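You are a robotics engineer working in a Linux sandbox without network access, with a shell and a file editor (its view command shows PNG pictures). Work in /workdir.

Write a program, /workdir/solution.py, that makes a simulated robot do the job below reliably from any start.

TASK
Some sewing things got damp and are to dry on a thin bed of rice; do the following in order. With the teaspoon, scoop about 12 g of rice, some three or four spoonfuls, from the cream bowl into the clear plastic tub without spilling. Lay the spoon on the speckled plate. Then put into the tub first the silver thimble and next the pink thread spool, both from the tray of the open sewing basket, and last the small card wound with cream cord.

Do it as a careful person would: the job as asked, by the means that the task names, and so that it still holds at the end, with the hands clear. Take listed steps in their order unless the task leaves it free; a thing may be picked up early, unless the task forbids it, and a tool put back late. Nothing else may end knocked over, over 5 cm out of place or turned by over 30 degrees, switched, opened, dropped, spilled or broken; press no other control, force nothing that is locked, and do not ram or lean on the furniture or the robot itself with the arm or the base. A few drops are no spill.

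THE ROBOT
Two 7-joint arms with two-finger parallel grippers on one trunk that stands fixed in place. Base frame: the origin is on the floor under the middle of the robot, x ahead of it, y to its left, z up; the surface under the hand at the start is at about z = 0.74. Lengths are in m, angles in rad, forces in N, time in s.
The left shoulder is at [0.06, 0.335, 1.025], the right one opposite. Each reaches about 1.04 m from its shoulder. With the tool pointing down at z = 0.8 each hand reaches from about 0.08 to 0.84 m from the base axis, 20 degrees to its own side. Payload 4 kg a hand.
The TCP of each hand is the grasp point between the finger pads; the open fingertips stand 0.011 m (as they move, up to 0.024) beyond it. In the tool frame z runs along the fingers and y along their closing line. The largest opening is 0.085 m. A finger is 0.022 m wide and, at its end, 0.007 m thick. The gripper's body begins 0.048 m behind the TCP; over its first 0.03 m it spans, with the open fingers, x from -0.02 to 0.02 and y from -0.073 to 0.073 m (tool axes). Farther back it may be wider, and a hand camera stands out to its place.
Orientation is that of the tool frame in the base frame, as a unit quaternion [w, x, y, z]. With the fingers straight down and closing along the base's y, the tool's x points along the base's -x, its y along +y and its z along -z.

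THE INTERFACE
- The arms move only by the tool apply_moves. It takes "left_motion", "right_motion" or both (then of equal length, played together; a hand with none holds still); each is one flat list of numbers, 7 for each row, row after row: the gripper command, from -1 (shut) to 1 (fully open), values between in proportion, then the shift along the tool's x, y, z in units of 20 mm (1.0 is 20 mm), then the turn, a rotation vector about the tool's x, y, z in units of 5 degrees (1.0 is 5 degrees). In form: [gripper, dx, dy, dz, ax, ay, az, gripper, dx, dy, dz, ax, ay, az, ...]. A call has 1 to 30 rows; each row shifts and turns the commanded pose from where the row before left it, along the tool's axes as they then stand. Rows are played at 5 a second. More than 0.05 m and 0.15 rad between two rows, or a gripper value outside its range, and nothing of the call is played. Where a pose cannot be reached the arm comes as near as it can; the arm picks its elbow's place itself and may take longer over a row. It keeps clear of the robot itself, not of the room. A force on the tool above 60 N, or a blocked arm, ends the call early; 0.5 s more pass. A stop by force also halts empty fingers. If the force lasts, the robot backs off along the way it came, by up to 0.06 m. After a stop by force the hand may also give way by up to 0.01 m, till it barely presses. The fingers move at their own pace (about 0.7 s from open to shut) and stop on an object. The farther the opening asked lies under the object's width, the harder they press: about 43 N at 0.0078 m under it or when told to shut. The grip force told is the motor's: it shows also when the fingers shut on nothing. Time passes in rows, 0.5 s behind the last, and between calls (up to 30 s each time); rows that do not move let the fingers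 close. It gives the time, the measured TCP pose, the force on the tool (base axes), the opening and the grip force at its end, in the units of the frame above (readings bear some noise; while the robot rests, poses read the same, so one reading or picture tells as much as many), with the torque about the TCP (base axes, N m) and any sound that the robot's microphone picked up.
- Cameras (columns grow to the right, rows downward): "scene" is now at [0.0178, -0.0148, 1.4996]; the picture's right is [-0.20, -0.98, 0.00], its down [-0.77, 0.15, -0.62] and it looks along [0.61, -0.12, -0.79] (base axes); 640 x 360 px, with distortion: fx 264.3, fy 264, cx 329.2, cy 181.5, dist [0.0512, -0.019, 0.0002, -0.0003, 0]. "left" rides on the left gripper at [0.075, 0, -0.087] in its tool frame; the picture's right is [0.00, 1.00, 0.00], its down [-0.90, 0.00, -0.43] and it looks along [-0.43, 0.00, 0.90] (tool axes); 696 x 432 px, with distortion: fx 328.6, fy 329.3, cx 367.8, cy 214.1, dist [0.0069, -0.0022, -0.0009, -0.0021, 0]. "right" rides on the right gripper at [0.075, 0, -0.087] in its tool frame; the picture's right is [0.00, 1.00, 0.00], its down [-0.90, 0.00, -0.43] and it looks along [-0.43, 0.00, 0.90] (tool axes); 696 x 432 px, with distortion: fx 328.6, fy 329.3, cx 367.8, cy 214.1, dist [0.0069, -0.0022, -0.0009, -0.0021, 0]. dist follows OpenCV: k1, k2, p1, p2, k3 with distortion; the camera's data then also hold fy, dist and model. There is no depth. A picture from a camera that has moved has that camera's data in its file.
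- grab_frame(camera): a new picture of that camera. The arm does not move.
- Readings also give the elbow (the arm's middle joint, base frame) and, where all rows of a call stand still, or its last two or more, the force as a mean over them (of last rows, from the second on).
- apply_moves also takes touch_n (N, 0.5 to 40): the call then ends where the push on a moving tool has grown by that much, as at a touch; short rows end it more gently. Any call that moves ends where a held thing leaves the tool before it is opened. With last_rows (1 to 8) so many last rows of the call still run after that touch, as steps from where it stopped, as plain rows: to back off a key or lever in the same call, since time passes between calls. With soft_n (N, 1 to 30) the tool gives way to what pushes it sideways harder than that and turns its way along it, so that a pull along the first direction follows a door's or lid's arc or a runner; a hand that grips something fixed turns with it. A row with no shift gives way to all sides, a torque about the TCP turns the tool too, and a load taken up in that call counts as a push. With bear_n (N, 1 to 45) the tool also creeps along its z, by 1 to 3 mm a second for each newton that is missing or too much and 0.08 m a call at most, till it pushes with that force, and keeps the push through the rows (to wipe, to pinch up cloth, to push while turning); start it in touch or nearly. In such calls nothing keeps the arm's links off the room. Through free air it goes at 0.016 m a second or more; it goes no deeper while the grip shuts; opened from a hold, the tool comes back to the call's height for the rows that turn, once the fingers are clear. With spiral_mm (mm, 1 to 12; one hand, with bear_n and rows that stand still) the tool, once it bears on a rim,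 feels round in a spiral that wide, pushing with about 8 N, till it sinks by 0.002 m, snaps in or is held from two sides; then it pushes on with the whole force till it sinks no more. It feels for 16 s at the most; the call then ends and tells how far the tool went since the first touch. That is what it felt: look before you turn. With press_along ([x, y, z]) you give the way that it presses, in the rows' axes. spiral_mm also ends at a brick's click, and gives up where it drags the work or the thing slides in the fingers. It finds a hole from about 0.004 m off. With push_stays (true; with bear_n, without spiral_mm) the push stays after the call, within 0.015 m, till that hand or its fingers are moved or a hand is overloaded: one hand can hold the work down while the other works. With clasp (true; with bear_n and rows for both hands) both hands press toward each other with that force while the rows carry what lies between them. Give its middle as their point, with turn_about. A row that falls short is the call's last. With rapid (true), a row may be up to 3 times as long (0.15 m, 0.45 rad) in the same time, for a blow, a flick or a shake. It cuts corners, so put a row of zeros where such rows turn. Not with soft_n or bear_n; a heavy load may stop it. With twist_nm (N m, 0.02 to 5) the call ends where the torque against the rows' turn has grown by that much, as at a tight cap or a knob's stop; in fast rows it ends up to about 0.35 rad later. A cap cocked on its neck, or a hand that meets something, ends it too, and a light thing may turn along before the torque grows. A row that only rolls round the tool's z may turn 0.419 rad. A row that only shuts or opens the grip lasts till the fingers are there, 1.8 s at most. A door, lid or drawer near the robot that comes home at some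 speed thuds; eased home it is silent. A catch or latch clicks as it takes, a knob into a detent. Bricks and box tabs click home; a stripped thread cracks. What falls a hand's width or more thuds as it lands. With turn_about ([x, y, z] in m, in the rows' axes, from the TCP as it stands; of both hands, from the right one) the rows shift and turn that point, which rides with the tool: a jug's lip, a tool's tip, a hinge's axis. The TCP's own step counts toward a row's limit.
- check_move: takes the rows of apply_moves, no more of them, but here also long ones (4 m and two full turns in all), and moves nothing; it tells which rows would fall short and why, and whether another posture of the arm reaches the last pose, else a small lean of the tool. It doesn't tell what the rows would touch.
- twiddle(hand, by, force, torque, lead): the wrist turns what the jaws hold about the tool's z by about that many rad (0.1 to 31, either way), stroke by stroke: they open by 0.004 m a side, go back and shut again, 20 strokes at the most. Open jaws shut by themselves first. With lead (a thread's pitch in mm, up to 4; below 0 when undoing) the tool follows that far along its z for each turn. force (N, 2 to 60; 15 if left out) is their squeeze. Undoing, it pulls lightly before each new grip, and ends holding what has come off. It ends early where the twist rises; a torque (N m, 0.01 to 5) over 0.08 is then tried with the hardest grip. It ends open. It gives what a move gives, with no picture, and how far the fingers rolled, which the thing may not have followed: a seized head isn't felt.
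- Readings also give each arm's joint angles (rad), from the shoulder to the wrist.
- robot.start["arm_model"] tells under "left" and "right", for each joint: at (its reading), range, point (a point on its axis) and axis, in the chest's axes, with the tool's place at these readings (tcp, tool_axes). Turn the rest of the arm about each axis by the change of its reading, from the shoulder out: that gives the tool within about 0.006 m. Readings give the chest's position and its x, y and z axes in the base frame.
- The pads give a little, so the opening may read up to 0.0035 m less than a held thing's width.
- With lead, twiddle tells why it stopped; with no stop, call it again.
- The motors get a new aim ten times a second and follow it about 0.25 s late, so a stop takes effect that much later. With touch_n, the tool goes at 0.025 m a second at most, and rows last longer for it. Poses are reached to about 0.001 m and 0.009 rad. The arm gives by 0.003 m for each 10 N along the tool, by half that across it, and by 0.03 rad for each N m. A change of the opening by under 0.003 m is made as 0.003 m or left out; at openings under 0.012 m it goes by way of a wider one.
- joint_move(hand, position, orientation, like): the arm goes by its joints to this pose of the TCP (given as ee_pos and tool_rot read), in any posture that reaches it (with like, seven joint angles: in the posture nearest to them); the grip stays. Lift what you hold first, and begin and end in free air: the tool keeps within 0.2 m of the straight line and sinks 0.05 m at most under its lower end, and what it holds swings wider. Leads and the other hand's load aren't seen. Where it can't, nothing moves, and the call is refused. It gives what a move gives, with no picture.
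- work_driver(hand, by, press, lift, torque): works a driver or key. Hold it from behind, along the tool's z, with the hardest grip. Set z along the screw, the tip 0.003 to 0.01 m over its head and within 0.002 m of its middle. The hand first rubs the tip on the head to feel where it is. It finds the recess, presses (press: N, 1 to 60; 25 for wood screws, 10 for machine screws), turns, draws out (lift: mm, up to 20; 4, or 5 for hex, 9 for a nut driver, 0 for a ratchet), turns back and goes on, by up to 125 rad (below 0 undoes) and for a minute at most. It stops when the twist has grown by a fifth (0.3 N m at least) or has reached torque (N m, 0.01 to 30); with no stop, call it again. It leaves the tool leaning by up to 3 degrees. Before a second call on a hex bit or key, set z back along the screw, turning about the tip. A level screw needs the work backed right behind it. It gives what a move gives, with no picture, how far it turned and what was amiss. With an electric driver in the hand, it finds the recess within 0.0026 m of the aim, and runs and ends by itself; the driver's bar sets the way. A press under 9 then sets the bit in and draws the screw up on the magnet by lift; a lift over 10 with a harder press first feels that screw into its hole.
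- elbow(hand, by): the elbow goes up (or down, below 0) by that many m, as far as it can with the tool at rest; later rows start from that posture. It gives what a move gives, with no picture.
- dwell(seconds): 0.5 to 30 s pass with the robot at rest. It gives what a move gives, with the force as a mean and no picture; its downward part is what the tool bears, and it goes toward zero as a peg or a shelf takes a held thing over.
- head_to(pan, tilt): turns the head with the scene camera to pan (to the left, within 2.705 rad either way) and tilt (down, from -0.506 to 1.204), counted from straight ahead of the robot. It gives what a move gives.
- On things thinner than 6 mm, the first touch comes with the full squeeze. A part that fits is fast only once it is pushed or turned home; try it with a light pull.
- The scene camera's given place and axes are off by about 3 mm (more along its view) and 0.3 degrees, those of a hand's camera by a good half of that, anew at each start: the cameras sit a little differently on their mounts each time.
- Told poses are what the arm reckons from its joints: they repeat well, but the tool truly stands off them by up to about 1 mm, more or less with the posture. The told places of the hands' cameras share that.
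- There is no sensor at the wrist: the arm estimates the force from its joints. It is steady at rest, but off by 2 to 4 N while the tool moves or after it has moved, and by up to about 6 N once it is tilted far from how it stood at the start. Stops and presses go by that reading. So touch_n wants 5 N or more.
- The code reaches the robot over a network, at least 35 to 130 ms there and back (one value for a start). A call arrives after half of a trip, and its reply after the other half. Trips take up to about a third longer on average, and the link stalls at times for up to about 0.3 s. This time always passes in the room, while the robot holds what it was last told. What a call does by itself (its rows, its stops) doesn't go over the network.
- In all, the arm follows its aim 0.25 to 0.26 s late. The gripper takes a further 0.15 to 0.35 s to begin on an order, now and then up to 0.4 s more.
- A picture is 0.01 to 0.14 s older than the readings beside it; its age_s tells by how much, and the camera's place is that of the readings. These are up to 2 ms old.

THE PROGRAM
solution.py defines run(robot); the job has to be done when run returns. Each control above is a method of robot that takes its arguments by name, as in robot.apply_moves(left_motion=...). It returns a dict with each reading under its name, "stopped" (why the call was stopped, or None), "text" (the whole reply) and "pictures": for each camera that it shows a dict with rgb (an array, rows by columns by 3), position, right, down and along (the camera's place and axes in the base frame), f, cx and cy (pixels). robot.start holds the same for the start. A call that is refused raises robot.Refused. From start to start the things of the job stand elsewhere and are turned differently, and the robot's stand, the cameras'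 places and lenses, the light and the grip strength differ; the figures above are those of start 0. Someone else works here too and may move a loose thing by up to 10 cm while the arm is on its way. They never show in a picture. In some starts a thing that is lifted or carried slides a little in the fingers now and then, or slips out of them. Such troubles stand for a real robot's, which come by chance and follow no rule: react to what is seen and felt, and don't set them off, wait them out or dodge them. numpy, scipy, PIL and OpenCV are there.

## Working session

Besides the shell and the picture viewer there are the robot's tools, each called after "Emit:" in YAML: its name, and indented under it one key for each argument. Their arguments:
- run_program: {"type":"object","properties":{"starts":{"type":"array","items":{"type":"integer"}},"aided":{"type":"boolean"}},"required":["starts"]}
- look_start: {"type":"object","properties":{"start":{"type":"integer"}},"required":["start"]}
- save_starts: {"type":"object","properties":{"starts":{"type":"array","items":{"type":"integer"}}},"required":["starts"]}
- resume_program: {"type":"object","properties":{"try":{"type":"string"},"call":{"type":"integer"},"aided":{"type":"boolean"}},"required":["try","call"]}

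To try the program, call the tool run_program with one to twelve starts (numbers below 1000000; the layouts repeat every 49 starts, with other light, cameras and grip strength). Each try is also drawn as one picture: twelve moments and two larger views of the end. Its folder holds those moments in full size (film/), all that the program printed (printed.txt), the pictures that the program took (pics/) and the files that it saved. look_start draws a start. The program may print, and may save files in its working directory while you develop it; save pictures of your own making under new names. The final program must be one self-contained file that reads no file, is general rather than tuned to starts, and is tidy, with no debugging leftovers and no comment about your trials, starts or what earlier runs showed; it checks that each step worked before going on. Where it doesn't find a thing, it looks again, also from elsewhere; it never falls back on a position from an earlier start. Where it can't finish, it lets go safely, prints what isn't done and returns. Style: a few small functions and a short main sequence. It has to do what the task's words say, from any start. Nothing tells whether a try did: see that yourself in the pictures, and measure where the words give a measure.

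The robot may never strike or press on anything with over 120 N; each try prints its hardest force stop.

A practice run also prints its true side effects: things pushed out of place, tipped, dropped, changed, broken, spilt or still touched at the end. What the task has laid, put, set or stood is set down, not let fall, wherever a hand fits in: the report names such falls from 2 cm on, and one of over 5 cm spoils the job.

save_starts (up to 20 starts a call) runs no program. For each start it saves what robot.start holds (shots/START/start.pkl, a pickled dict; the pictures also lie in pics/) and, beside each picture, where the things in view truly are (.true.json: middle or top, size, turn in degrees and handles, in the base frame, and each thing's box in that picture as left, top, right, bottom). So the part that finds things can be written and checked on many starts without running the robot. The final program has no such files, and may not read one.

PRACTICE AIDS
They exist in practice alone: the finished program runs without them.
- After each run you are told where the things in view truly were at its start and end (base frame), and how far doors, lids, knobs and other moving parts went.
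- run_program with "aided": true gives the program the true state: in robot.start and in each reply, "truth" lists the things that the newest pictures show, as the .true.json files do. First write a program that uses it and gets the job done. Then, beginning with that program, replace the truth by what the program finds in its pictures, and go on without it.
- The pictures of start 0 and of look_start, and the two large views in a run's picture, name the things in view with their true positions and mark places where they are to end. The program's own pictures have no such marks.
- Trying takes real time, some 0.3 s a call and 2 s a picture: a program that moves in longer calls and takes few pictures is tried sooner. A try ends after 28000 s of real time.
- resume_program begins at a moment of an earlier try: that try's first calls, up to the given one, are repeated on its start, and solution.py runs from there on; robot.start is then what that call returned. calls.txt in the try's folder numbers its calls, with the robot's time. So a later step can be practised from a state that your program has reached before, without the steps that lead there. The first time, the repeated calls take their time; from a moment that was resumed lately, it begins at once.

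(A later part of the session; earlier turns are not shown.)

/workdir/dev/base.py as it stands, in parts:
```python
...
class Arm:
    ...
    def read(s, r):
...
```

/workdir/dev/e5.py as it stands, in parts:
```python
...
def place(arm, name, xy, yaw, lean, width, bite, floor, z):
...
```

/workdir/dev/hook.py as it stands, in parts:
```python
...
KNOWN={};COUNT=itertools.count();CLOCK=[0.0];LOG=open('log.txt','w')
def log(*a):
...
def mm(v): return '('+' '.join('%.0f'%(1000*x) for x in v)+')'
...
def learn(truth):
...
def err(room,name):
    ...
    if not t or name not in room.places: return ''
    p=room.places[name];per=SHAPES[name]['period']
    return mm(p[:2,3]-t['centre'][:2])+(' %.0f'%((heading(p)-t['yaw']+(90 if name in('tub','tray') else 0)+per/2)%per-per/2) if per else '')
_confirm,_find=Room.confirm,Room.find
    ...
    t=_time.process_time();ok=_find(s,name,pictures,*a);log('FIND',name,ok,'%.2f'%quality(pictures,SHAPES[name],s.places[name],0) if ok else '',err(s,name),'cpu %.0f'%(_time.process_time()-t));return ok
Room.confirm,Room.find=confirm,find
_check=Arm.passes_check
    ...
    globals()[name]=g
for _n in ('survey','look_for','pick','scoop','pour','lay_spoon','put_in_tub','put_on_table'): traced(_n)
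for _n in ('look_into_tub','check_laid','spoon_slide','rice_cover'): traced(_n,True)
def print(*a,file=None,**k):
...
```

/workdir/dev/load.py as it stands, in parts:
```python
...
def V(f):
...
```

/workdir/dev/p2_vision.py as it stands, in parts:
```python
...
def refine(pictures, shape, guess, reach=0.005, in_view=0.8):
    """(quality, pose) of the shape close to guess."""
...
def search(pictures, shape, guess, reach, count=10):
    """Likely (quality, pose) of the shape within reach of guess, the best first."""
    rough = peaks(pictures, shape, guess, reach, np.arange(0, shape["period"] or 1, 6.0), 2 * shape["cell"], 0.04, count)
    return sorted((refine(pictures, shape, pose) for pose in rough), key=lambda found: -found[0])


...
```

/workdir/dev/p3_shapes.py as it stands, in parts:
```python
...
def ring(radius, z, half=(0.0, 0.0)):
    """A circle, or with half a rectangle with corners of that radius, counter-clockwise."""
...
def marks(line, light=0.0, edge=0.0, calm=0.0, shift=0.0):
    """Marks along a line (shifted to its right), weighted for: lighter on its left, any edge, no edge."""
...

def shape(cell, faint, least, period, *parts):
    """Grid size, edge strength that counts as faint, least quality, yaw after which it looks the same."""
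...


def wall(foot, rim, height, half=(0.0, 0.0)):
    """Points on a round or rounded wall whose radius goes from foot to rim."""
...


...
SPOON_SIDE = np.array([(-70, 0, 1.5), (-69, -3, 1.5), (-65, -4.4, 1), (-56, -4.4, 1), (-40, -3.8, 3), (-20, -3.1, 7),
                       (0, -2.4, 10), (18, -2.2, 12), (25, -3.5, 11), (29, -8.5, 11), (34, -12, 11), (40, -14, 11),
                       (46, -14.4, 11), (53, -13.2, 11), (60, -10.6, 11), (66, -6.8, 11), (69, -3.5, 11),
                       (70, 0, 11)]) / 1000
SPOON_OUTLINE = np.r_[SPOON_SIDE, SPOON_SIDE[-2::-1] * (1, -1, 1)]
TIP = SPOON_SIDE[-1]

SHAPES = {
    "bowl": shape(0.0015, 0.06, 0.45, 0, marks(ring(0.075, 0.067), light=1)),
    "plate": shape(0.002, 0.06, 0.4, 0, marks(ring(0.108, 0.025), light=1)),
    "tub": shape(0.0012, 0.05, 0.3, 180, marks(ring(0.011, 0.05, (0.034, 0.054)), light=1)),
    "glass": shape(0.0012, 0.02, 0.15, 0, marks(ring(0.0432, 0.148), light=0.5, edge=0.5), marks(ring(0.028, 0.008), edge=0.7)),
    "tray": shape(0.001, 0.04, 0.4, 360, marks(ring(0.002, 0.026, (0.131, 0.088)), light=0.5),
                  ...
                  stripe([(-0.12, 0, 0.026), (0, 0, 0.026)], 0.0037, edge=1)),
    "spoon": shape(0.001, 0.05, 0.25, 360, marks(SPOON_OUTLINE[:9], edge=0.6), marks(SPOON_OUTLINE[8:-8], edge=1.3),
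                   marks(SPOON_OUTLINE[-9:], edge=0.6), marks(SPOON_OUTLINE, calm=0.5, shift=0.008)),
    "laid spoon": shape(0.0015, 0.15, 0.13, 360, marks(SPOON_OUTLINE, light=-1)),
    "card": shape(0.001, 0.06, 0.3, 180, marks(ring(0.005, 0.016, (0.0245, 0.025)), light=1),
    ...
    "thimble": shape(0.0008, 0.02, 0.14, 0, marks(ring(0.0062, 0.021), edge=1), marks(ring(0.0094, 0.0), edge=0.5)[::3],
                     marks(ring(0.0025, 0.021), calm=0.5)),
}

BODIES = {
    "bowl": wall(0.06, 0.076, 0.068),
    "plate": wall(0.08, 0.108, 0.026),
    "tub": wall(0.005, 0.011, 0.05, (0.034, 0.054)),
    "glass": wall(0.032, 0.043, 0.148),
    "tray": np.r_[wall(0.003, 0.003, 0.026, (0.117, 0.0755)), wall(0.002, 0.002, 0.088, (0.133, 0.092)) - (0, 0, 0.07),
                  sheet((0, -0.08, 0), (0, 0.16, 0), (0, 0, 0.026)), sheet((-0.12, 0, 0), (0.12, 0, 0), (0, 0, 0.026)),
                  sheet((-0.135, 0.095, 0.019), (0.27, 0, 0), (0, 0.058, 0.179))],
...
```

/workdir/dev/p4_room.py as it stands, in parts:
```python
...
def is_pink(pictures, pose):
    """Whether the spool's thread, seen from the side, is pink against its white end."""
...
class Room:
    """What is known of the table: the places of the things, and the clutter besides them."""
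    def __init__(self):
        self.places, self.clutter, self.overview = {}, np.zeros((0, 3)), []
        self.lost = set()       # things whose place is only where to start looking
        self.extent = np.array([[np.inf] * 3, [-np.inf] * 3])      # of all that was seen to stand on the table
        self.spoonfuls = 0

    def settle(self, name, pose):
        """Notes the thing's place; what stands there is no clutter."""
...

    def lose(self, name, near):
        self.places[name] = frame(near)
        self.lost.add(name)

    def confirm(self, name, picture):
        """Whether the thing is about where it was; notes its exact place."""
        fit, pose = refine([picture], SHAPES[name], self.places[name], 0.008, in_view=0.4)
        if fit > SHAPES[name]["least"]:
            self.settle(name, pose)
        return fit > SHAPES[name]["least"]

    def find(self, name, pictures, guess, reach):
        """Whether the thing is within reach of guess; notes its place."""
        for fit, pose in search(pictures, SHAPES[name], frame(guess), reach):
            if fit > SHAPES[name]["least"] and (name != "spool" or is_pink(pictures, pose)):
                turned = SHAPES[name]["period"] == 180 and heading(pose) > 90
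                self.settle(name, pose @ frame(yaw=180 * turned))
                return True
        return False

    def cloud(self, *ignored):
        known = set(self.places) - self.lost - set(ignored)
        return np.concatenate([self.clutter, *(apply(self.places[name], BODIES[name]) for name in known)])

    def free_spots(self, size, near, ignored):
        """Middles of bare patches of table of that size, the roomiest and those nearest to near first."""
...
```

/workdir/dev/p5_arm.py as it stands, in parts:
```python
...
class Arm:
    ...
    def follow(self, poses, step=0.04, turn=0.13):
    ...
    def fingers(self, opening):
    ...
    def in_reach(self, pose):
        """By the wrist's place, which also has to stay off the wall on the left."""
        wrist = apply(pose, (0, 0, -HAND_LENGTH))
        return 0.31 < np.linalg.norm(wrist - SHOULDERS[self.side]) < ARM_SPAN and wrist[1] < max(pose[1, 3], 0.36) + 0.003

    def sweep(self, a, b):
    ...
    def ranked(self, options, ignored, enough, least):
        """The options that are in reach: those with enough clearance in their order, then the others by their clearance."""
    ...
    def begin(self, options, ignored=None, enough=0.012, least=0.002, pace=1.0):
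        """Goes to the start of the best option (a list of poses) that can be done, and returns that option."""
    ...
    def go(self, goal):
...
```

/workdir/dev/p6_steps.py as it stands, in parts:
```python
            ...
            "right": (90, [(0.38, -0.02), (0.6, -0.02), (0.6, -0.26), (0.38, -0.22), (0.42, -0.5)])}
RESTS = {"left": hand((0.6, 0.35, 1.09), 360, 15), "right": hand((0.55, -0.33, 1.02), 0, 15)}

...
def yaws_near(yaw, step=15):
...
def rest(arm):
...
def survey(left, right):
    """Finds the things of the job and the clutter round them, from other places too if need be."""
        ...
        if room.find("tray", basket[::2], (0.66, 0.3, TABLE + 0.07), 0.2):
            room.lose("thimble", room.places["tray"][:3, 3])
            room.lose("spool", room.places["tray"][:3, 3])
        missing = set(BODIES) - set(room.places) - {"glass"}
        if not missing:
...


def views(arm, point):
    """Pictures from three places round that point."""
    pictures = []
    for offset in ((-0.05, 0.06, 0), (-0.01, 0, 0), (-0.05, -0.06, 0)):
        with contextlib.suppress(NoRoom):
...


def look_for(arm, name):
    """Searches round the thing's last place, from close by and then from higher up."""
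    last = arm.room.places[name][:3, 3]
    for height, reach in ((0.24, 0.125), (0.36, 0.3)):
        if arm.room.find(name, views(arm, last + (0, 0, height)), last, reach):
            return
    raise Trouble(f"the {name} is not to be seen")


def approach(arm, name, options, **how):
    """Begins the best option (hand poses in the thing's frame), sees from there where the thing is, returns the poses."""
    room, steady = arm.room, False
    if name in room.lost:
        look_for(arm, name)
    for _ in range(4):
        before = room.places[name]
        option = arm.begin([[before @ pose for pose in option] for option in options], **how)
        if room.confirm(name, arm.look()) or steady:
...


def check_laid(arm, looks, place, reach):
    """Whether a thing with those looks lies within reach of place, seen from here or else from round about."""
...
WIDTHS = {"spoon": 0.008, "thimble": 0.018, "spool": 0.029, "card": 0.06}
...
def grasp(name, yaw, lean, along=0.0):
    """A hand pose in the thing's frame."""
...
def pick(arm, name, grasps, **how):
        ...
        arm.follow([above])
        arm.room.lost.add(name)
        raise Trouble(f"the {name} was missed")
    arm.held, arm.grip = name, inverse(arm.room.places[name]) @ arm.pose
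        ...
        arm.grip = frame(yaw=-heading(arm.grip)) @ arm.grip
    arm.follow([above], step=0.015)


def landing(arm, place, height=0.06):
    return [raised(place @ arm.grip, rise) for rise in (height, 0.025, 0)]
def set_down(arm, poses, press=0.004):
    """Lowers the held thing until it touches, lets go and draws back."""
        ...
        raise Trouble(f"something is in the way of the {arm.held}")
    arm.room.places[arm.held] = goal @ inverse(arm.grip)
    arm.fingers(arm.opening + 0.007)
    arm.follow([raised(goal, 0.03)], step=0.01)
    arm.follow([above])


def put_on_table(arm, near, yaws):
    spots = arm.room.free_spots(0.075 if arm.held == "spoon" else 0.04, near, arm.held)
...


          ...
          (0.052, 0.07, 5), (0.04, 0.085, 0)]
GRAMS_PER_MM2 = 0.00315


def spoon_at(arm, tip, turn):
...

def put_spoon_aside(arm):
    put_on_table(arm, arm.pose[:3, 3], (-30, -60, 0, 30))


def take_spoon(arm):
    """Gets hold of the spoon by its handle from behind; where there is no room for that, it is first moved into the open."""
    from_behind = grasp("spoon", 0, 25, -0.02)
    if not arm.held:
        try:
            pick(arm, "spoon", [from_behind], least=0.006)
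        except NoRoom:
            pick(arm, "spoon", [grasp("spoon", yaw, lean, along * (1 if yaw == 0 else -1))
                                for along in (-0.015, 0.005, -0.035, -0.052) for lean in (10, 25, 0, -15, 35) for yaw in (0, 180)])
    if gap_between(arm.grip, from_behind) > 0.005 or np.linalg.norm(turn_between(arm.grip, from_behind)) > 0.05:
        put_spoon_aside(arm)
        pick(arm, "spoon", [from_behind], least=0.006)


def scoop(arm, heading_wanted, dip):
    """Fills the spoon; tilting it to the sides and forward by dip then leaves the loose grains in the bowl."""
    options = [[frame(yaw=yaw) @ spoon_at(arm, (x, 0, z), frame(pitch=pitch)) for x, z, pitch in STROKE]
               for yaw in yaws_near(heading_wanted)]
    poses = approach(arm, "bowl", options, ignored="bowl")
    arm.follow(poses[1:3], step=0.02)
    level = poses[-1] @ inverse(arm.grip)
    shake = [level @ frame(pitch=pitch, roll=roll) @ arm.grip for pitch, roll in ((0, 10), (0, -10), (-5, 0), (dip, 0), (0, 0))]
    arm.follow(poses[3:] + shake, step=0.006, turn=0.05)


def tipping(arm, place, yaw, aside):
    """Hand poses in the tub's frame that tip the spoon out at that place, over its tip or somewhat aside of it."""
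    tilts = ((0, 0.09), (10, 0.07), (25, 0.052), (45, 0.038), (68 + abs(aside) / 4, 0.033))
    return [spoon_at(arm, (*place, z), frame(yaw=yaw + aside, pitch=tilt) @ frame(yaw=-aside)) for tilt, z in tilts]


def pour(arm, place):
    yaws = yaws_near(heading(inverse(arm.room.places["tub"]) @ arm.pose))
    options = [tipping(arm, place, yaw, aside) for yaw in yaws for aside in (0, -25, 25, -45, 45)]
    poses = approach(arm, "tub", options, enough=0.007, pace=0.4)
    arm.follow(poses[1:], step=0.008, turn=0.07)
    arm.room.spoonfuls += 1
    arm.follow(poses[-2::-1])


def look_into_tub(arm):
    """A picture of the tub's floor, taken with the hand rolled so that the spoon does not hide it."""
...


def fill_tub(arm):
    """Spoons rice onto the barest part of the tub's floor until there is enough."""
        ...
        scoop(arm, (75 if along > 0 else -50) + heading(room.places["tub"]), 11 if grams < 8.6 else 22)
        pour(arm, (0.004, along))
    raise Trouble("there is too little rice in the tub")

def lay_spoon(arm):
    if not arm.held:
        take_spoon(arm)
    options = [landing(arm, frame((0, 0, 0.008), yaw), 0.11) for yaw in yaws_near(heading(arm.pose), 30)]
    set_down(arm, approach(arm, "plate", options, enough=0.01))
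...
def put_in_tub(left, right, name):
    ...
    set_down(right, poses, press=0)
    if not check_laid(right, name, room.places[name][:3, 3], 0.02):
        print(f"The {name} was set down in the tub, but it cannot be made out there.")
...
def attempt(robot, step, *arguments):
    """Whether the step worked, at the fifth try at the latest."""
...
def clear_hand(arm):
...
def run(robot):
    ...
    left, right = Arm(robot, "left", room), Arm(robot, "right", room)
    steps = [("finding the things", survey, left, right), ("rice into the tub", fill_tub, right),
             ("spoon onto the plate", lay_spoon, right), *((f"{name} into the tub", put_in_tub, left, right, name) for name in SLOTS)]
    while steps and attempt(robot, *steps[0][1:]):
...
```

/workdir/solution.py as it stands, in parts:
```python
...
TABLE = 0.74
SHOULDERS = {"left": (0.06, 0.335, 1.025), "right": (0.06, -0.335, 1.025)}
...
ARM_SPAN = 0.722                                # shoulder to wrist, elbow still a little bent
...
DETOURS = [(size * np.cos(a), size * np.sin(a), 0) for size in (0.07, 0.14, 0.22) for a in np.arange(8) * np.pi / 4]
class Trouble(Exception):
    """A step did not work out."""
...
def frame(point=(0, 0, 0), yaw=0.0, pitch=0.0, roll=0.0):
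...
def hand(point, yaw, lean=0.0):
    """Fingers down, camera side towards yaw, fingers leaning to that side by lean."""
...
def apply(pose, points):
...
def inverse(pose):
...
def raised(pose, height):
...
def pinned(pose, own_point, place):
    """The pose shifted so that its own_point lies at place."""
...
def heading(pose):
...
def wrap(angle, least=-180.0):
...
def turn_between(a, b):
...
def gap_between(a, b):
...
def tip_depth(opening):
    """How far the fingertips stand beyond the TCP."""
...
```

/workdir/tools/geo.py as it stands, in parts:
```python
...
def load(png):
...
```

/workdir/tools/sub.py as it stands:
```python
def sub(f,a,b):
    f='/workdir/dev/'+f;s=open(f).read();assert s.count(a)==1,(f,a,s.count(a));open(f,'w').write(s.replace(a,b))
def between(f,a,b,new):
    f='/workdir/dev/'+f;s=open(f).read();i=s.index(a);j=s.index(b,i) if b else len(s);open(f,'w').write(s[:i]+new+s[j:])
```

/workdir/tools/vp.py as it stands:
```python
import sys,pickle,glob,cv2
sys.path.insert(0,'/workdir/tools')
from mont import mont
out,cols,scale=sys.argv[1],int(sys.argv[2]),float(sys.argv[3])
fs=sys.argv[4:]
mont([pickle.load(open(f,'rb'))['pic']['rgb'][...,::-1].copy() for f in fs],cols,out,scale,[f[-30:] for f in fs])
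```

```bash
cd /workdir; export OMP_NUM_THREADS=1; python - <<'E'
exec(open('/workdir/tools/sub.py').read())
sub('p2_vision.py','2 * shape["cell"], 0.04, count)','2 * shape["cell"], 0.014, count)')
between('p3_shapes.py','def shape(','def wall(','''def shape(cell, faint, least, period, *parts, seat=frame()):
    """Grid size, edge strength that counts as faint, least quality, yaw after which it looks the same, frame for grasping."""
    return dict(cell=cell, faint=faint, least=least, period=period, marks=np.concatenate(parts), seat=seat)


def flat_spoon(outline):
    return shape(0.001, 0.05, 0.25, 360, marks(outline[:9], edge=0.6), marks(outline[8:-8], edge=1.3),
                 marks(outline[-9:], edge=0.6), marks(outline, calm=0.5, shift=0.008))


def leaning_spoon(pitch, sunk):
    attitude = pinned(frame(pitch=pitch), TIP if pitch > 0 else SPOON_SIDE[0], (0, 0, -sunk))
    return shape(0.001, 0.05, 0.15, 360, marks(apply(attitude, SPOON_OUTLINE), edge=1), seat=attitude @ frame((0, 0, -0.006)))


def lying(outline, least):
    return shape(0.0008, 0.04, least, 180, marks(outline, light=1), marks(outline, calm=0.5, shift=0.007), seat=frame((0, 0, -0.005)))


''')
sub('p3_shapes.py','''TIP = SPOON_SIDE[-1]
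''','''TIP = SPOON_SIDE[-1]
UPTURNED = frame((0, 0, 0.0135), 0, 3, 180)
LEANING = {f"spoon at {pitch}": leaning_spoon(pitch, sunk) for pitch, sunk in ((-22, 0), (20, 0), (27, 0), (38, 0.012))}
''')
between('p3_shapes.py','    "spoon": shape(','    "laid spoon"','''    "spoon": flat_spoon(SPOON_OUTLINE),
    "upturned spoon": flat_spoon(apply(UPTURNED, SPOON_OUTLINE[::-1])),
''')
sub('p3_shapes.py','''                     marks(ring(0.0025, 0.021), calm=0.5)),
}
''','''                     marks(ring(0.0025, 0.021), calm=0.5)),
    "lying thimble": lying(ring(0.004, 0.008, (0.0068, 0.0038)), 0.25),
    "lying spool": lying(ring(0.001, 0.0145, (0.012, 0.014)), 0.4),
    **LEANING,
}

# How a thing can look once it has fallen, in general and in certain vessels.
FALLEN = {"spoon": ["spoon", "upturned spoon"], "thimble": ["thimble", "lying thimble"], "spool": ["spool", "lying spool"],
          "card": ["card"], ("spoon", "plate"): ["laid spoon"], ("spoon", "bowl"): list(LEANING), ("spoon", "tub"): list(LEANING)[1:3]}
''')
sub('p4_room.py','''        self.lost = set()       # things whose place is only where to start looking
''','''        self.lost = set()       # things whose place is only where to start looking
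        self.looks = {name: name for name in BODIES}                # the shape each was last seen in; None after a mishap
''')
between('p4_room.py','    def lose(','    def cloud(','''    def lose(self, name, near):
        self.places[name], self.looks[name] = frame(near), None
        self.lost.add(name)

    def confirm(self, name, picture):
        """Whether the thing is about where it was; notes its exact place."""
        shape = SHAPES[self.looks[name]]
        fit, pose = refine([picture], shape, self.places[name] @ inverse(shape["seat"]), 0.008, in_view=0.4)
        if fit > shape["least"]:
            self.settle(name, pose @ shape["seat"])
        return fit > shape["least"]

    def find(self, name, pictures, guess, reach, vessel=None):
        """Whether the thing is within reach of guess; notes its place and its look."""
        looks = [name] if self.looks[name] == name else FALLEN.get((name, vessel), FALLEN[name])
        found = [(fit / SHAPES[look]["least"], look, pose) for look in looks for fit, pose in search(pictures, SHAPES[look], frame(guess), reach)]
        for fit, look, pose in sorted(found, key=lambda each: -each[0]):
            if fit > 1 and (look != "spool" or is_pink(pictures, pose)):
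                turned = SHAPES[look]["period"] == 180 and heading(pose) > 90
                self.looks[name] = look
                self.settle(name, pose @ frame(yaw=180 * turned) @ SHAPES[look]["seat"])
                return True
        return False

''')
sub('p5_arm.py','''        return 0.31 < np.linalg.norm(wrist - SHOULDERS[self.side]) < ARM_SPAN and wrist[1] < max(pose[1, 3], 0.36) + 0.003
''','''        return (0.31 < np.linalg.norm(wrist - SHOULDERS[self.side]) < ARM_SPAN and wrist[2] > TABLE + 0.15
                and wrist[1] < max(pose[1, 3], 0.36) + 0.003)
''')
sub('p5_arm.py','"""By the wrist\'s place, which also has to stay off the wall on the left."""','"""By the wrist\'s place, which also has to stay off the table and off the wall on the left."""')
sub('p6_steps.py','''            room.lose("thimble", room.places["tray"][:3, 3])
            room.lose("spool", room.places["tray"][:3, 3])
''','''            room.places["thimble"] = room.places["spool"] = room.places["tray"]
            room.lost = {"thimble", "spool"}
''')
sub('p6_steps.py','((-0.05, 0.06, 0), (-0.01, 0, 0), (-0.05, -0.06, 0))','((-0.06, 0.065, 0), (-0.015, 0, 0), (-0.06, -0.065, 0))')
between('p6_steps.py','def look_for(','def approach(','''def look_for(arm, name):
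    """Searches the table and the vessels near the thing's last place, the likeliest first, and then farther afield."""
    room = arm.room
    last = np.array([*room.places[name][:2, 3], TABLE])
    sites = [(0.03, None, last, 0.125)]
    for vessel, (floor, radius) in VESSELS.items():
        distance = np.linalg.norm(room.places[vessel][:2, 3] - last[:2]) - radius
        if name in FALLEN and distance < 0.15:
            sites.append((distance, vessel, room.places[vessel][:3, 3] + (0, 0, floor), radius))
    sites += [(1, None, last + offset, 0.2) for offset in [(0, 0, 0), *DETOURS[-8::2]]]
    for _, vessel, middle, reach in sorted(sites, key=lambda site: site[0]):
        if room.find(name, views(arm, middle + (0, 0, max(0.24, 1.6 * reach))), middle, reach, vessel):
            return
    raise Trouble(f"the {name} is not to be seen")


''')
sub('p6_steps.py','''RESTS = {''','''VESSELS = {"tray": (0.0, 0.125), "bowl": (0.03, 0.055), "tub": (0.006, 0.055), "plate": (0.008, 0.09)}   # floor: height, radius
RESTS = {''')
sub('p6_steps.py','''        arm.room.lost.add(name)
        raise''','''        arm.room.lose(name, goal[:3, 3])
        raise''')
sub('p6_steps.py','''    arm.follow([above], step=0.015)


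def landing''','''    arm.follow([raised(goal, 0.05)], step=0.015)


def landing''')
sub('p6_steps.py','''    arm.room.places[arm.held] = goal @ inverse(arm.grip)
''','''    arm.room.places[arm.held] = goal @ inverse(arm.grip)
    if arm.room.looks[arm.held] != arm.held:
        arm.room.lost.add(arm.held)
''')
between('p6_steps.py','def put_on_table(','# ----','''def put_on_table(arm, near, yaws, next_grasp=None):
    """Sets the held thing down on a free spot, where it can be taken with next_grasp if that is given."""
    places = (frame(spot, yaw) for spot in arm.room.free_spots(0.075 if arm.held == "spoon" else 0.04, near, arm.held) for yaw in yaws)
    places = (place for place in places if next_grasp is None or any(arm.ranked([[place @ next_grasp]], None, 0.02, 0.02)))
    set_down(arm, arm.begin((landing(arm, place, 0.04) for place in places), enough=0.025))


def hand_over(giver, taker, grip):
    """In the air, the taker takes the giver's thing with that grip."""
    name, goal, back = giver.held, giver.pose @ inverse(giver.grip) @ grip, frame((0, 0, -0.05))
    taker.fingers(WIDTHS[name] + 0.014)
    taker.go(goal @ back)
    taker.follow([goal], step=0.01)
    taker.fingers(0)
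    taken = abs(taker.opening - WIDTHS[name]) < 0.004
    if taken:
        taker.held, taker.grip = name, grip
    empty = giver if taken else taker
    empty.fingers(WIDTHS[name] + 0.014)
    empty.follow([empty.pose @ back], step=0.01)
    if not taken:
        raise Trouble(f"the {name} did not change hands")


''')
between('p6_steps.py','def put_spoon_aside(','def scoop(','''def put_spoon_aside(arm):
    put_on_table(arm, arm.pose[:3, 3], (-30, -60, 0, 30), FROM_BEHIND)


def pick_spoon(arm):
    """Picks the spoon up from behind, or else any way that there is room for; if it lay in rice, that is tipped back."""
    try:
        pick(arm, "spoon", [FROM_BEHIND], least=0.006)
    except NoRoom:
        pick(arm, "spoon", [grasp("spoon", yaw, lean, along * (1 if yaw == 0 else -1))
                            for along in (-0.015, 0.005, -0.035, -0.052) for lean in (10, 25, 0, -15, 35) for yaw in (0, 180)])
    if arm.room.looks["spoon"] in LEANING:
        pour(arm, min(("bowl", "tub"), key=lambda vessel: gap_between(arm.room.places[vessel], arm.room.places["spoon"])), (0, 0))


def turn_over(left, right):
    """The left hand takes the upturned spoon by its end and rolls it over, and the right hand takes it back."""
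    if right.held:
        right.go(frame((0.42, -0.06, 1.08), -90) @ right.grip)
        hand_over(right, left, UPTURNED @ pinned(frame(roll=180) @ hand((0, 0, 0), 0, 90), (0, 0, tip_depth(0.008)), (-0.052, 0, 0.0012)))
        left.follow([left.pose @ frame(yaw=angle) for angle in (90, 180)])
        left.grip, left.room.looks["spoon"] = inverse(UPTURNED) @ left.grip, None
    hand_over(left, right, raised(FROM_BEHIND, -0.006))
    left.follow([left.pose @ frame(yaw=angle) for angle in (-90, -180)])
    rest(left)


def take_spoon(left, right):
    """Gets hold of the spoon from behind and right side up; if it does not lie right for that, it is first laid in the open."""
    for _ in range(9):
        from_behind = right.held and gap_between(right.grip, FROM_BEHIND) < 0.005 and np.linalg.norm(turn_between(right.grip, FROM_BEHIND)) < 0.05
        if from_behind and right.room.looks["spoon"] == "spoon":
            return
        if left.held or from_behind and right.room.looks["spoon"] == "upturned spoon":
            turn_over(left, right)
        elif right.held:
            put_spoon_aside(right)
        else:
            rest(left)
            pick_spoon(right)
    raise Trouble("the spoon could not be taken properly")


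''')
sub('p6_steps.py','''GRAMS_PER_MM2 = 0.00315
''','''GRAMS_PER_MM2 = 0.00315
FROM_BEHIND = grasp("spoon", 0, 25, -0.02)
''')
between('p6_steps.py','def tipping(','def look_into_tub(','''def tipping(arm, place, yaw, aside):
    """Hand poses that tip the spoon out over that place, over its tip or somewhat aside of it."""
    tilts = ((0, 0.09), (10, 0.07), (25, 0.052), (45, 0.038), (68 + abs(aside) / 4, 0.033))
    return [spoon_at(arm, np.add(place, (0, 0, z)), frame(yaw=yaw + aside, pitch=tilt) @ frame(yaw=-aside)) for tilt, z in tilts]


def pour(arm, vessel, place):
    yaws = yaws_near(heading(inverse(arm.room.places[vessel]) @ arm.pose))
    options = [tipping(arm, (*place, 0.03 * (vessel == "bowl")), yaw, aside) for yaw in yaws for aside in (0, -25, 25, -45, 45)]
    poses = approach(arm, vessel, options, enough=0.007, pace=0.4)
    arm.follow(poses[1:], step=0.008, turn=0.07)
    arm.room.spoonfuls += vessel == "tub"
    arm.follow(poses[-2::-1])


''')
sub('p6_steps.py','def fill_tub(arm):','def fill_tub(left, arm):')
sub('p6_steps.py','''        take_spoon(arm)
        scoop''','''        take_spoon(left, arm)
        scoop''')
sub('p6_steps.py','pour(arm, (0.004, along))','pour(arm, "tub", (0.004, along))')
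sub('p6_steps.py','''def lay_spoon(arm):
    if not arm.held:
        take_spoon(arm)
''','''def lay_spoon(left, arm):
    take_spoon(left, arm)
''')
sub('p6_steps.py','fill_tub, right),','fill_tub, left, right),')
sub('p6_steps.py','lay_spoon, right),','lay_spoon, left, right),')
sub('p6_steps.py','check_laid(right, name, room','check_laid(right, room.looks[name], room')
sub('hook.py',"""    p=room.places[name];per=SHAPES[name]['period']""","""    p=room.places[name];per=SHAPES[name]['period']
    if room.looks[name]!=name: return '%s %s y%.0f/%s tilt %s'%(room.looks[name],mm(apply(p,(0,0,.013))-t['centre']),heading(p),t['yaw'],t.get('tilt'))""")
between('hook.py',"def confirm(","Room.confirm,Room.find=confirm","""def fit_of(s,name,pictures):
    sh=SHAPES[s.looks[name]];return refine(pictures,sh,s.places[name]@inverse(sh['seat']),.008,.4)[0]
def confirm(s,name,picture):
    fit=fit_of(s,name,[picture]);ok=_confirm(s,name,picture);log('CONFIRM',name,ok,'%.2f'%fit,err(s,name));return ok
def find(s,name,pictures,*a):
    t=_time.process_time();ok=_find(s,name,pictures,*a);log('FIND',name,ok,'%.2f'%fit_of(s,name,pictures) if ok else a[2:],err(s,name),'cpu %.0f'%(_time.process_time()-t));return ok
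""")
sub('hook.py',"'put_on_table'): traced","'put_on_table','turn_over'): traced")
E
cat > dev/e9.py <<'E'


def drop(arm,spot,rng,roll=0,pitch=0):
    arm.begin([[frame(spot,y,pitch,roll)@arm.grip] for y in sorted(rng.permutation(np.arange(0,360,15)),key=lambda y:abs(wrap(y))>100)],enough=.005)
    name=arm.held;arm.fingers(arm.opening+.02);arm.fingers(0);arm.room.lose(name,(*spot[:2],TABLE))
    learn(arm.robot.grab_frame(camera='scene').get('truth'))

def run(robot):
    learn(robot.start.get('truth'));learn(robot.start.get('truth'))
    rng=np.random.default_rng(int(KNOWN['teaspoon']['yaw'])%100)
    room=Room();left,right=Arm(robot,'left',room),Arm(robot,'right',room)
    try:
        survey(left,right)
        C=lambda n:room.places[n][:3,3]
        for target,h,roll in (('table',.2,35),('bowl',.12,0),('table',.22,-35),('bowl',.18,10),('plate',.14,0),('tub',.12,0),(None,0,0)):
            ok=attempt(robot,take_spoon,left,right)
            if ok: right.look()
            log('TAKEN',ok,'next',target)
            if not ok or not target: break
            spot=(C('bowl')+(0.03,-.2,0) if target=='table' else C(target))+(*rng.uniform(-.03,.03,2),h)
            drop(right,spot,rng,roll)
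        clear_hand(right)
    except Exception: log('EXC',traceback.format_exc()[-700:])
E
sh tools/build.sh dev/hook.py; cat dev/e9.py >> solution.py; python - <<'E'
exec(open('dev/load.py').read())
g=UPTURNED @ pinned(frame(roll=180) @ hand((0, 0, 0), 0, 90), (0, 0, tip_depth(0.008)), (-0.052, 0, 0.0012))
print(g, frame((0.42, -0.06, 1.08), -90)@g)
E
```

```text
1028 solution.py
[[ 0.0523 -0.      0.9986 -0.0759]
 [ 0.     -1.     -0.      0.    ]
 [ 0.9986  0.     -0.0523  0.0163]
 [ 0.      0.      0.      1.    ]] [[ 0.     -1.      0.      0.42  ]
 [-0.0523 -0.     -0.9986  0.0159]
 [ 0.9986  0.     -0.0523  1.0963]
 [ 0.      0.      0.      1.    ]]
```

Emit:
run_program:
  starts: [0,22]
  aided: true

```text
start 0: the program ran to its end; ended at 221 s after 159 calls; force stops 0; side effects: drawer teaspoon tipped; picture: runs/022_start0/film.png
truly, at the start (base frame, m): teaspoon middle [0.359, -0.006, 0.747], turned -86.0 degrees; cereal bowl middle [0.59, -0.2, 0.774], turned 90.0 degrees; notions tub middle [0.77, -0.18, 0.765], turned 90.0 degrees; plate middle [0.38, -0.452, 0.753], turned 84.0 degrees; thimble middle [0.725, 0.375, 0.82], turned 90.0 degrees; thread spool middle [0.785, 0.35, 0.825], turned 90.0 degrees; card of piping cord middle [0.432, 0.009, 0.755], turned 17.0 degrees; drinking glass middle [0.405, -0.178, 0.814], turned 90.0 degrees; starch can cap middle [0.498, 0.342, 0.864], turned 100.0 degrees; steam iron middle [0.66, 0.168, 0.863], turned -81.0 degrees; starch can middle [0.498, 0.342, 0.803], turned 100.0 degrees; steam iron cord middle [0.428, 0.272, 0.749]; thread spool middle [0.65, 0.275, 0.825], turned 90.0 degrees; thread spool middle [0.605, 0.362, 0.825], turned 90.0 degrees; steam iron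 plug middle [0.33, 0.507, 0.875], turned 0.0 degrees; notions tray middle [0.69, 0.319, 0.821], turned 90.0 degrees
truly, at the end (base frame, m): teaspoon middle [0.649, -0.443, 0.748], turned -90.0 degrees; cereal bowl middle [0.587, -0.198, 0.774], turned 87.0 degrees; notions tub middle [0.77, -0.18, 0.765], turned 90.0 degrees; plate middle [0.38, -0.452, 0.753], turned 84.0 degrees; thimble middle [0.725, 0.375, 0.82], turned 90.0 degrees; thread spool middle [0.785, 0.35, 0.825], turned 90.0 degrees; card of piping cord middle [0.432, 0.009, 0.755], turned 17.0 degrees; sewing basket lid middle [0.69, 0.46, 0.914], turned to 108.0 degrees (shut 0.0, open 108.0); starch can cap middle [0.498, 0.342, 0.864], turned 100.0 degrees; thread spool middle [0.605, 0.362, 0.825], turned 90.0 degrees; thread spool middle [0.65, 0.275, 0.825], turned 90.0 degrees; notions tray middle [0.69, 0.319, 0.821], turned 90.0 degrees; drinking glass middle [0.405, -0.178, 0.814], turned 90.0 degrees; starch can middle [0.498, 0.342, 0.803], turned 100.0 degrees; steam iron middle [0.66, 0.168, 0.863], turned -81.0 degrees; elastic roll middle [0.765, 0.272, 0.824], turned 90.0 degrees
truly, parts that move: sewing basket lid turns from 0 (shut) to 108 (open) degrees: 108 at the start, 108 to 108 on the way, 108 at the end; steam iron heat dial turns from 0 (shut) to 270 (open) degrees: 0 at the start, 0 to 0 on the way, 0 at the end

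start 22: the program ran to its end; ended at 493 s after 297 calls; force stops 0; side effects: drawer teaspoon was dropped, not set down; picture: runs/022_start22/film.png
truly, at the start (base frame, m): teaspoon middle [0.346, 0.074, 0.747], turned -11.0 degrees; cereal bowl middle [0.54, -0.15, 0.774], turned 90.0 degrees; notions tub middle [0.72, -0.13, 0.765], turned 90.0 degrees; plate middle [0.325, -0.465, 0.753], turned -96.0 degrees; thimble middle [0.675, 0.425, 0.82], turned 90.0 degrees; card of piping cord middle [0.5, 0.078, 0.755], turned 110.0 degrees; steam iron middle [0.61, 0.219, 0.863], turned -81.0 degrees; starch can cap middle [0.448, 0.392, 0.864], turned 100.0 degrees; thread spool middle [0.6, 0.325, 0.825], turned 90.0 degrees; drinking glass middle [0.355, -0.128, 0.814], turned 90.0 degrees; thread spool middle [0.555, 0.412, 0.825], turned 90.0 degrees; starch can middle [0.448, 0.392, 0.803], turned 100.0 degrees; notions tray middle [0.64, 0.369, 0.821], turned 90.0 degrees; elastic roll middle [0.715, 0.322, 0.824], turned 90.0 degrees; steam iron cord middle [0.378, 0.322, 0.749]; sewing basket middle [0.64, 0.369, 0.784], turned 90.0 degrees
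truly, at the end (base frame, m): teaspoon middle [0.329, -0.477, 0.755], turned 28.0 degrees; cereal bowl middle [0.54, -0.15, 0.774], turned 90.0 degrees; notions tub middle [0.72, -0.13, 0.765], turned 90.0 degrees; plate middle [0.325, -0.465, 0.753], turned -96.0 degrees; thimble middle [0.675, 0.425, 0.82], turned 90.0 degrees; thread spool middle [0.735, 0.4, 0.825], turned 90.0 degrees; card of piping cord middle [0.5, 0.078, 0.755], turned 110.0 degrees; sewing basket lid middle [0.64, 0.511, 0.914], turned to 108.0 degrees (shut 0.0, open 108.0); thread spool middle [0.6, 0.325, 0.825], turned 90.0 degrees; starch can cap middle [0.448, 0.392, 0.864], turned 100.0 degrees; thread spool middle [0.555, 0.412, 0.825], turned 90.0 degrees; notions tray middle [0.64, 0.369, 0.821], turned 90.0 degrees; steam iron middle [0.61, 0.219, 0.863], turned -81.0 degrees; elastic roll middle [0.715, 0.322, 0.824], turned 90.0 degrees; sewing basket middle [0.64, 0.369, 0.784], turned 90.0 degrees; starch can middle [0.448, 0.392, 0.803], turned 100.0 degrees
truly, parts that move: sewing basket lid turns from 0 (shut) to 108 (open) degrees: 108 at the start, 108 to 108 on the way, 108 at the end; steam iron heat dial turns from 0 (shut) to 270 (open) degrees: 0 at the start, 0 to 0 on the way, 0 at the end
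```

```bash
cd /workdir; cat > tools/ev2.sh <<'E'
grep -vE "^ *[0-9.]+    [lr] .*\] $" $1/log.txt | grep -vE "changed by as much|MOVED teaspoon|>> pick|>> look_for" | sed -E 's/ elb .* q \[[^]]*\]//; s/: the force on the tool.*//; s/ cpu [0-9]+//; s/^ *([0-9]+)\.[0-9]/\1/' | cut -c1-${2:-110}
E
for r in runs/022*; do sh tools/ev2.sh $r | tail -n +9 | tr '\n' ';'; echo; done
```

```text
83 CONFIRM spoon True 0.33 (-0 -0) 0;90 INHAND 19 spoon off (1 -0 0) tilt 0 vs 0;90 TAKEN True next table;96    r (627 -378 960) yaw -105 gap 0.0283 ['heard: thud'];105 FIND spoon True 0.42 (-1 -0) -3;105 TROUBLE pick the right hand has no room;115 CONFIRM spoon True 0.52 (0 -2) -1;125 TROUBLE pick the spoon slipped out;125 PRINT Trouble: the spoon slipped out.;133 FIND spoon True 0.47 upturned spoon (2 -1 5) y-35/-36.0 tilt 176;133 TROUBLE pick the right hand has no room;149 CONFIRM spoon True 0.49 upturned spoon (4 -1 5) y-36/-36.0 tilt 176;155 >> put_on_table;169 MOVED cereal bowl (590 -200 774) -> (587 -198 774) yaw 87.0 tilt 0;174 FIND spoon True 0.43 upturned spoon (3 1 5) y-30/-30.0 tilt 176;184 CONFIRM spoon True 0.53 upturned spoon (2 -3 5) y-32/-30.0 tilt 176;190 >> turn_over;198 PRINT Trouble: the left hand has no room.;198 >> turn_over;200 PRINT Trouble: the left hand has no room.;200 >> turn_over;202 PRINT Trouble: the left hand has no room.;202 >> turn_over;204 PRINT Trouble: the left hand has no room.;204 TAKEN False next bowl;204 >> put_on_table;
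78 CONFIRM spoon True 0.51 (-0 1) -1;88 INHAND 19 spoon off (-0 -1 0) tilt 1 vs 0;88 TAKEN True next table;93    r (544 -348 962) yaw -15 gap 0.0275 ['heard: thud'];103 FIND spoon True 0.41 (1 -1) 2;103 TROUBLE pick the right hand has no room;113 CONFIRM spoon True 0.59 (-1 -0) 0;119 >> put_on_table;132 CONFIRM spoon True 0.46 (1 0) 0;138 INHAND 25 spoon off (-0 -0 0) tilt 0 vs 0;138 TAKEN True next bowl;152 FIND spoon True 0.31 spoon at -22 (-1 -4 7) y84/85.0 tilt 20;152 TROUBLE pick the right hand has no room;185 CONFIRM spoon True 0.22 spoon at -22 (0 -1 7) y84/85.0 tilt 20;192 >> pour bowl;196 INHAND 30 spoon off (-2 1 -1) tilt 12 vs 0;196 CONFIRM bowl True 0.96 (-1 -1);203 >> put_on_table;221 FIND spoon True 0.45 (1 -0) -1;231 CONFIRM spoon True 0.47 (-0 0) -1;237 INHAND 35 spoon off (0 0 0) tilt 19 vs 1;237 TAKEN True next table;243    r (581 -370 982) yaw 105 gap 0.0272 ['heard: thud'];252 FIND spoon False (None,) None (39 140 6) y0/120.0 tilt 0;265 FIND spoon False ('bowl',) None (39 140 6) y0/120.0 tilt 0;301 FIND spoon True 0.39 (0 1) 1;311 CONFIRM spoon True 0.37 (1 0) 1;321 INHAND 46 spoon off (1 1 1) tilt 0 vs 0;321 TAKEN True next bowl;334 FIND spoon True 0.19 spoon at -22 (-1 -1 7) y57/61.0 tilt 25;334 TROUBLE pick the right hand has no room;366 CONFIRM spoon False 0.10 spoon at -22 (-1 -1 7) y57/61.0 tilt 25;373 FIND spoon True 0.22 spoon at -22 (-0 -3 7) y60/61.0 tilt 25;405 CONFIRM spoon True 0.20 spoon at -22 (-0 -3 7) y60/61.0 tilt 25;412 >> pour bowl;412 CHECKFAIL (529 -169 891) 60;416 INHAND 55 spoon off (-1 1 -2) tilt 20 vs 0;416 CONFIRM bowl True 0.96 (1 1);424 >> put_on_table;441 FIND spoon True 0.50 (1 0) -0;450 CONFIRM spoon True 0.56 (0 0) -0;456 INHAND 60 spoon off (-0 -0 0) tilt 4 vs 0;456 TAKEN True next plate;481 FIND spoon True 0.15 laid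 spoon (-93 -53 6) y-57/28.0 tilt 12;481 TROUBLE pick the right hand has no room;483 TROUBLE pick the right hand has no room;483 PRINT Trouble: the right hand has no room.;484 TROUBLE pick the right hand has no room;485 TROUBLE pick the right hand has no room;485 PRINT Trouble: the right hand has no room.;486 TROUBLE pick the right hand has no room;486 TROUBLE pick the right hand has no room;486 PRINT Trouble: the right hand has no room.;487 TROUBLE pick the right hand has no room;488 TROUBLE pick the right hand has no room;488 PRINT Trouble: the right hand has no room.;489 TROUBLE pick the right hand has no room;490 TROUBLE pick the right hand has no room;490 PRINT Trouble: the right hand has no room.;490 TAKEN False next tub;
```

```bash
cd /workdir; export OMP_NUM_THREADS=1; awk '$1>114 && $1<126 || $1>148 && $1<166' runs/022_start0/log.txt | sed -E 's/ elb .* q \[[^]]*\]//' | cut -c1-100;  awk '$1>230 && $1<238' runs/022_start22/log.txt | sed -E 's/ elb .* q \[[^]]*\]//' | cut -c1-100; python tools/vp.py view/s.png 3 0.6 runs/022_start22/v35* runs/022_start22/v25* runs/022_start22/v6[1-4]*
```

```text
 115.4    r (642 -314 816) yaw -65 gap 0.0221 
 115.4 CONFIRM spoon True 0.52 (0 -2) -1
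 116.8    r (642 -315 787) yaw -63 gap 0.0221 
 118.6    r (642 -316 766) yaw -63 gap 0.0221 
 124.2    r (642 -317 766) yaw -63 gap 0.0071 
 125.7    r (642 -315 813) yaw -63 gap 0.0027 
 125.7 TROUBLE pick the spoon slipped out
 125.7 PRINT Trouble: the spoon slipped out.
 125.7 >> pick spoon
 148.1    r (678 -290 817) yaw 139 gap 0.0221 
 149.1    r (682 -285 816) yaw 146 gap 0.0221 
 149.1 CONFIRM spoon True 0.49 upturned spoon (4 -1 5) y-36/-36.0 tilt 176
 150.6    r (685 -285 786) yaw 144 gap 0.0221 
 152.4    r (685 -285 765) yaw 144 gap 0.0221 
 154.4    r (685 -284 766) yaw 144 gap 0.0067 
 155.8    r (684 -286 815) yaw 144 gap 0.0067 
 155.8 >> put_on_table
 158.9    r (641 -444 805) yaw 150 gap 0.0067 
 159.7    r (642 -443 790) yaw 150 gap 0.0067 
 162.2    r (642 -444 766) yaw 150 gap 0.0067 ['stopped in row 8 (right hand): the force on the tool
 163.4    r (641 -444 766) yaw 150 gap 0.0141 
 164.6    r (642 -444 795) yaw 150 gap 0.0141 
 165.4    r (641 -444 806) yaw 150 gap 0.0141 
 165.4 >> pick spoon
 231.2    r (543 -354 817) yaw -30 gap 0.022 
 231.2 CONFIRM spoon True 0.47 (-0 0) -1
 232.5    r (542 -355 788) yaw -31 gap 0.022 
 234.8    r (541 -354 766) yaw -30 gap 0.022 ['stopped in row 7 (right hand): the force on the tool 
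 236.2    r (542 -354 766) yaw -30 gap 0.0075 
 237.6    r (541 -354 817) yaw -30 gap 0.0075 
 237.6 INHAND 35 spoon off (0 0 0) tilt 19 vs 1
 237.6 TAKEN True next table
```

View /workdir/view/s.png

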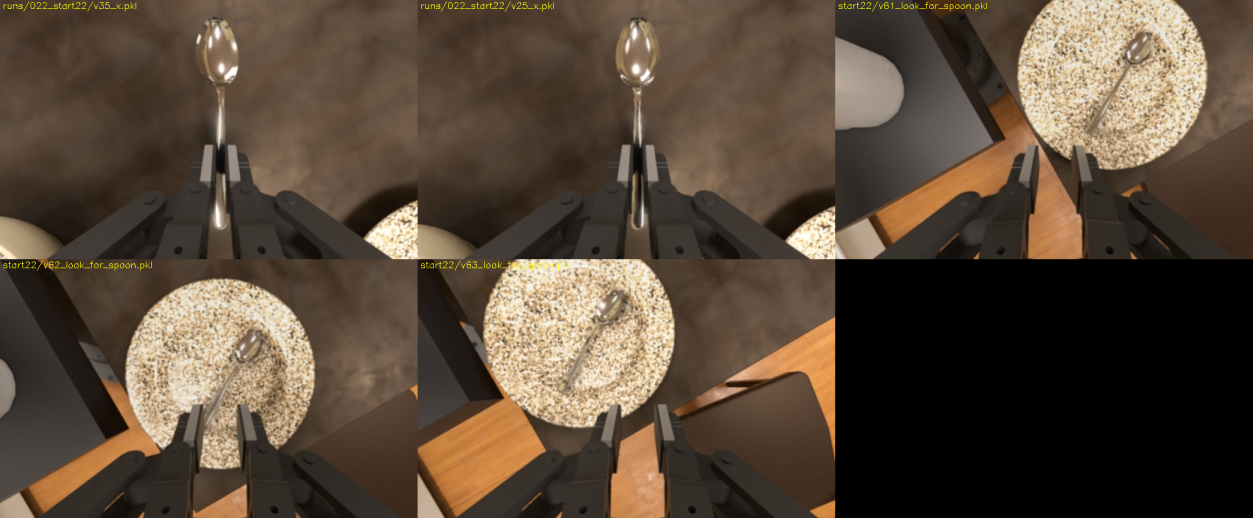

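```bash
cd /workdir; export OMP_NUM_THREADS=1; python - <<'E'
import glob,re
out=[]
for f in sorted(glob.glob('runs/01[1-9]*/log.txt')+glob.glob('runs/022*/log.txt')):
    first=False;gaps=[];o=[]
    for l in open(f):
        if '>> pick spoon' in l: first=True
        m=re.search(r'INHAND \d+ spoon.*tilt (\d+) vs (\d+)',l)
        if m and first: o.append(int(m[1])-int(m[2]));first=False
    out+=o
print(sorted(out))
E
cat > dev/t34.py <<'E'
exec(open('dev/load.py').read())
sets=[sorted(glob.glob('runs/022_start22/v6[1-3]*')),sorted(glob.glob('runs/020_start0/v*drop14*'))]
def S(cell,faint,calm,ins,li=-1):
    o=SPOON_OUTLINE
    return shape(cell,faint,.1,360,marks(o,light=li),marks(o,calm=calm,shift=-ins))
pics=[V(f) for f in sets[0]];t=pics[-1]['known']['teaspoon'];c=np.array(t['centre']);g=np.array([*pics[-1]['known']['plate']['centre'][:2],TABLE+.008]);print(t)
for a in [(.0015,.15,0,.002),(.0015,.08,0,.002),(.001,.1,0,.002),(.002,.1,0,.002),(.001,.1,.5,.003),(.0015,.15,.5,.003)]:
  for dz in (0,.005):
    res=search(pics,S(*a),frame(g+(0,0,dz)),.07)
    print(a,dz,' '.join('%.2f@%d'%(q,1000*np.linalg.norm(P[:2,3]-c[:2])) for q,P in res[:4]))
E
python dev/t34.py
```

```text
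[0, 0, 0, 0, 0, 0, 0, 0, 1, 1, 1, 1, 1, 2, 2, 3, 3, 3, 3, 3, 3, 4, 4, 4, 5, 5, 12, 18, 18, 18, 19, 20, 177]
{'name': 'teaspoon', 'centre': [0.329, -0.477, 0.755], 'size': [0.14, 0.029, 0.014], 'yaw': 28.0, 'tilt': 12, 'foot_top_z': [0.741, 0.769], 'handles': [[0.312, -0.486, 0.756]]}
(0.0015, 0.15, 0, 0.002) 0 0.15@0 0.13@32 0.13@79 0.11@73
(0.0015, 0.15, 0, 0.002) 0.005 0.18@2 0.13@2 0.12@72 0.11@23
(0.0015, 0.08, 0, 0.002) 0 0.22@0 0.20@77 0.19@32 0.15@13
(0.0015, 0.08, 0, 0.002) 0.005 0.24@2 0.17@73 0.16@1 0.16@22
(0.001, 0.1, 0, 0.002) 0 0.17@1 0.14@76 0.13@21 0.13@80
(0.001, 0.1, 0, 0.002) 0.005 0.17@1 0.13@2 0.11@23 0.09@13
(0.002, 0.1, 0, 0.002) 0 0.25@1 0.24@71 0.16@2 0.11@53
(0.002, 0.1, 0, 0.002) 0.005 0.19@2 0.15@2 0.12@88 0.09@67
(0.001, 0.1, 0.5, 0.003) 0 0.01@2 0.01@80 -0.00@76 -0.02@22
(0.001, 0.1, 0.5, 0.003) 0.005 -0.00@1 -0.01@75 -0.04@1 -0.08@20
(0.0015, 0.15, 0.5, 0.003) 0 0.11@2 0.06@77 0.02@32 0.01@22
(0.0015, 0.15, 0.5, 0.003) 0.005 0.07@2 0.03@73 0.02@2 0.00@23
```

```bash
cd /workdir; export OMP_NUM_THREADS=1; grep -E "INHAND.*spoon.*tilt (1[2-9]|2[0-9]) vs [0-3]$" runs/01[1-9]*/log.txt | cut -d: -f1 | uniq -c; cat > dev/t34.py <<'E'
exec(open('dev/load.py').read())
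sets=[sorted(glob.glob('runs/022_start22/v6[1-3]*'))]+[[f] for f in sorted(glob.glob('runs/019_start2[2-7]/v*check_laid_laidspoon*'))]
for blur,cell,faint,w in [(0,.0015,.15,0),(1.5,.0015,.1,0),(2.2,.0015,.1,0),(2.2,.0015,.06,0),(1.5,.0015,.1,.001),(2.2,.0015,.1,.001),(3,.002,.1,.0015)]:
  o=[]
  for fs in sets:
    pics=[V(f) for f in fs];t=pics[-1]['known']['teaspoon'];c=np.array(t['centre']);g=np.array([*pics[-1]['known']['plate']['centre'][:2],TABLE+.011])
    for p in pics:
        if blur: p['light']=cv2.GaussianBlur(p['light'],(0,0),blur)
    res=search(pics,shape(cell,faint,.1,360,marks(SPOON_OUTLINE,light=-1,shift=w)),frame(g),.06)
    d=[np.linalg.norm(P[:2,3]-c[:2]) for q,P in res]
    o.append('%.2f/%.2f'%(max([q for (q,_),e in zip(res,d) if e<.006]+[0]),max([q for (q,_),e in zip(res,d) if e>.03]+[0])))
  print(blur,cell,faint,w,*o)
E
python dev/t34.py
```

```text
      4 runs/012_start1/log.txt
      2 runs/013_start21/log.txt
      7 runs/019_start31/log.txt
0 0.0015 0.15 0 0.20/0.13 0.40/0.12 0.34/0.08 0.46/0.07 0.36/0.08 0.48/0.14 0.45/0.11
1.5 0.0015 0.1 0 0.24/0.18 0.44/0.14 0.00/0.11 0.57/0.12 0.43/0.12 0.61/0.17 0.53/0.14
2.2 0.0015 0.1 0 0.23/0.16 0.37/0.15 0.48/0.10 0.55/0.12 0.44/0.11 0.58/0.17 0.54/0.12
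2.2 0.0015 0.06 0 0.29/0.25 0.46/0.22 0.00/0.13 0.66/0.16 0.55/0.17 0.69/0.22 0.62/0.17
1.5 0.0015 0.1 0.001 0.21/0.17 0.41/0.12 0.48/0.11 0.47/0.14 0.38/0.12 0.53/0.13 0.55/0.09
2.2 0.0015 0.1 0.001 0.22/0.18 0.41/0.11 0.48/0.06 0.49/0.14 0.40/0.11 0.50/0.15 0.54/0.09
3 0.002 0.1 0.0015 0.26/0.17 0.00/0.09 0.48/0.08 0.00/0.12 0.00/0.10 0.00/0.20 0.00/0.10
```

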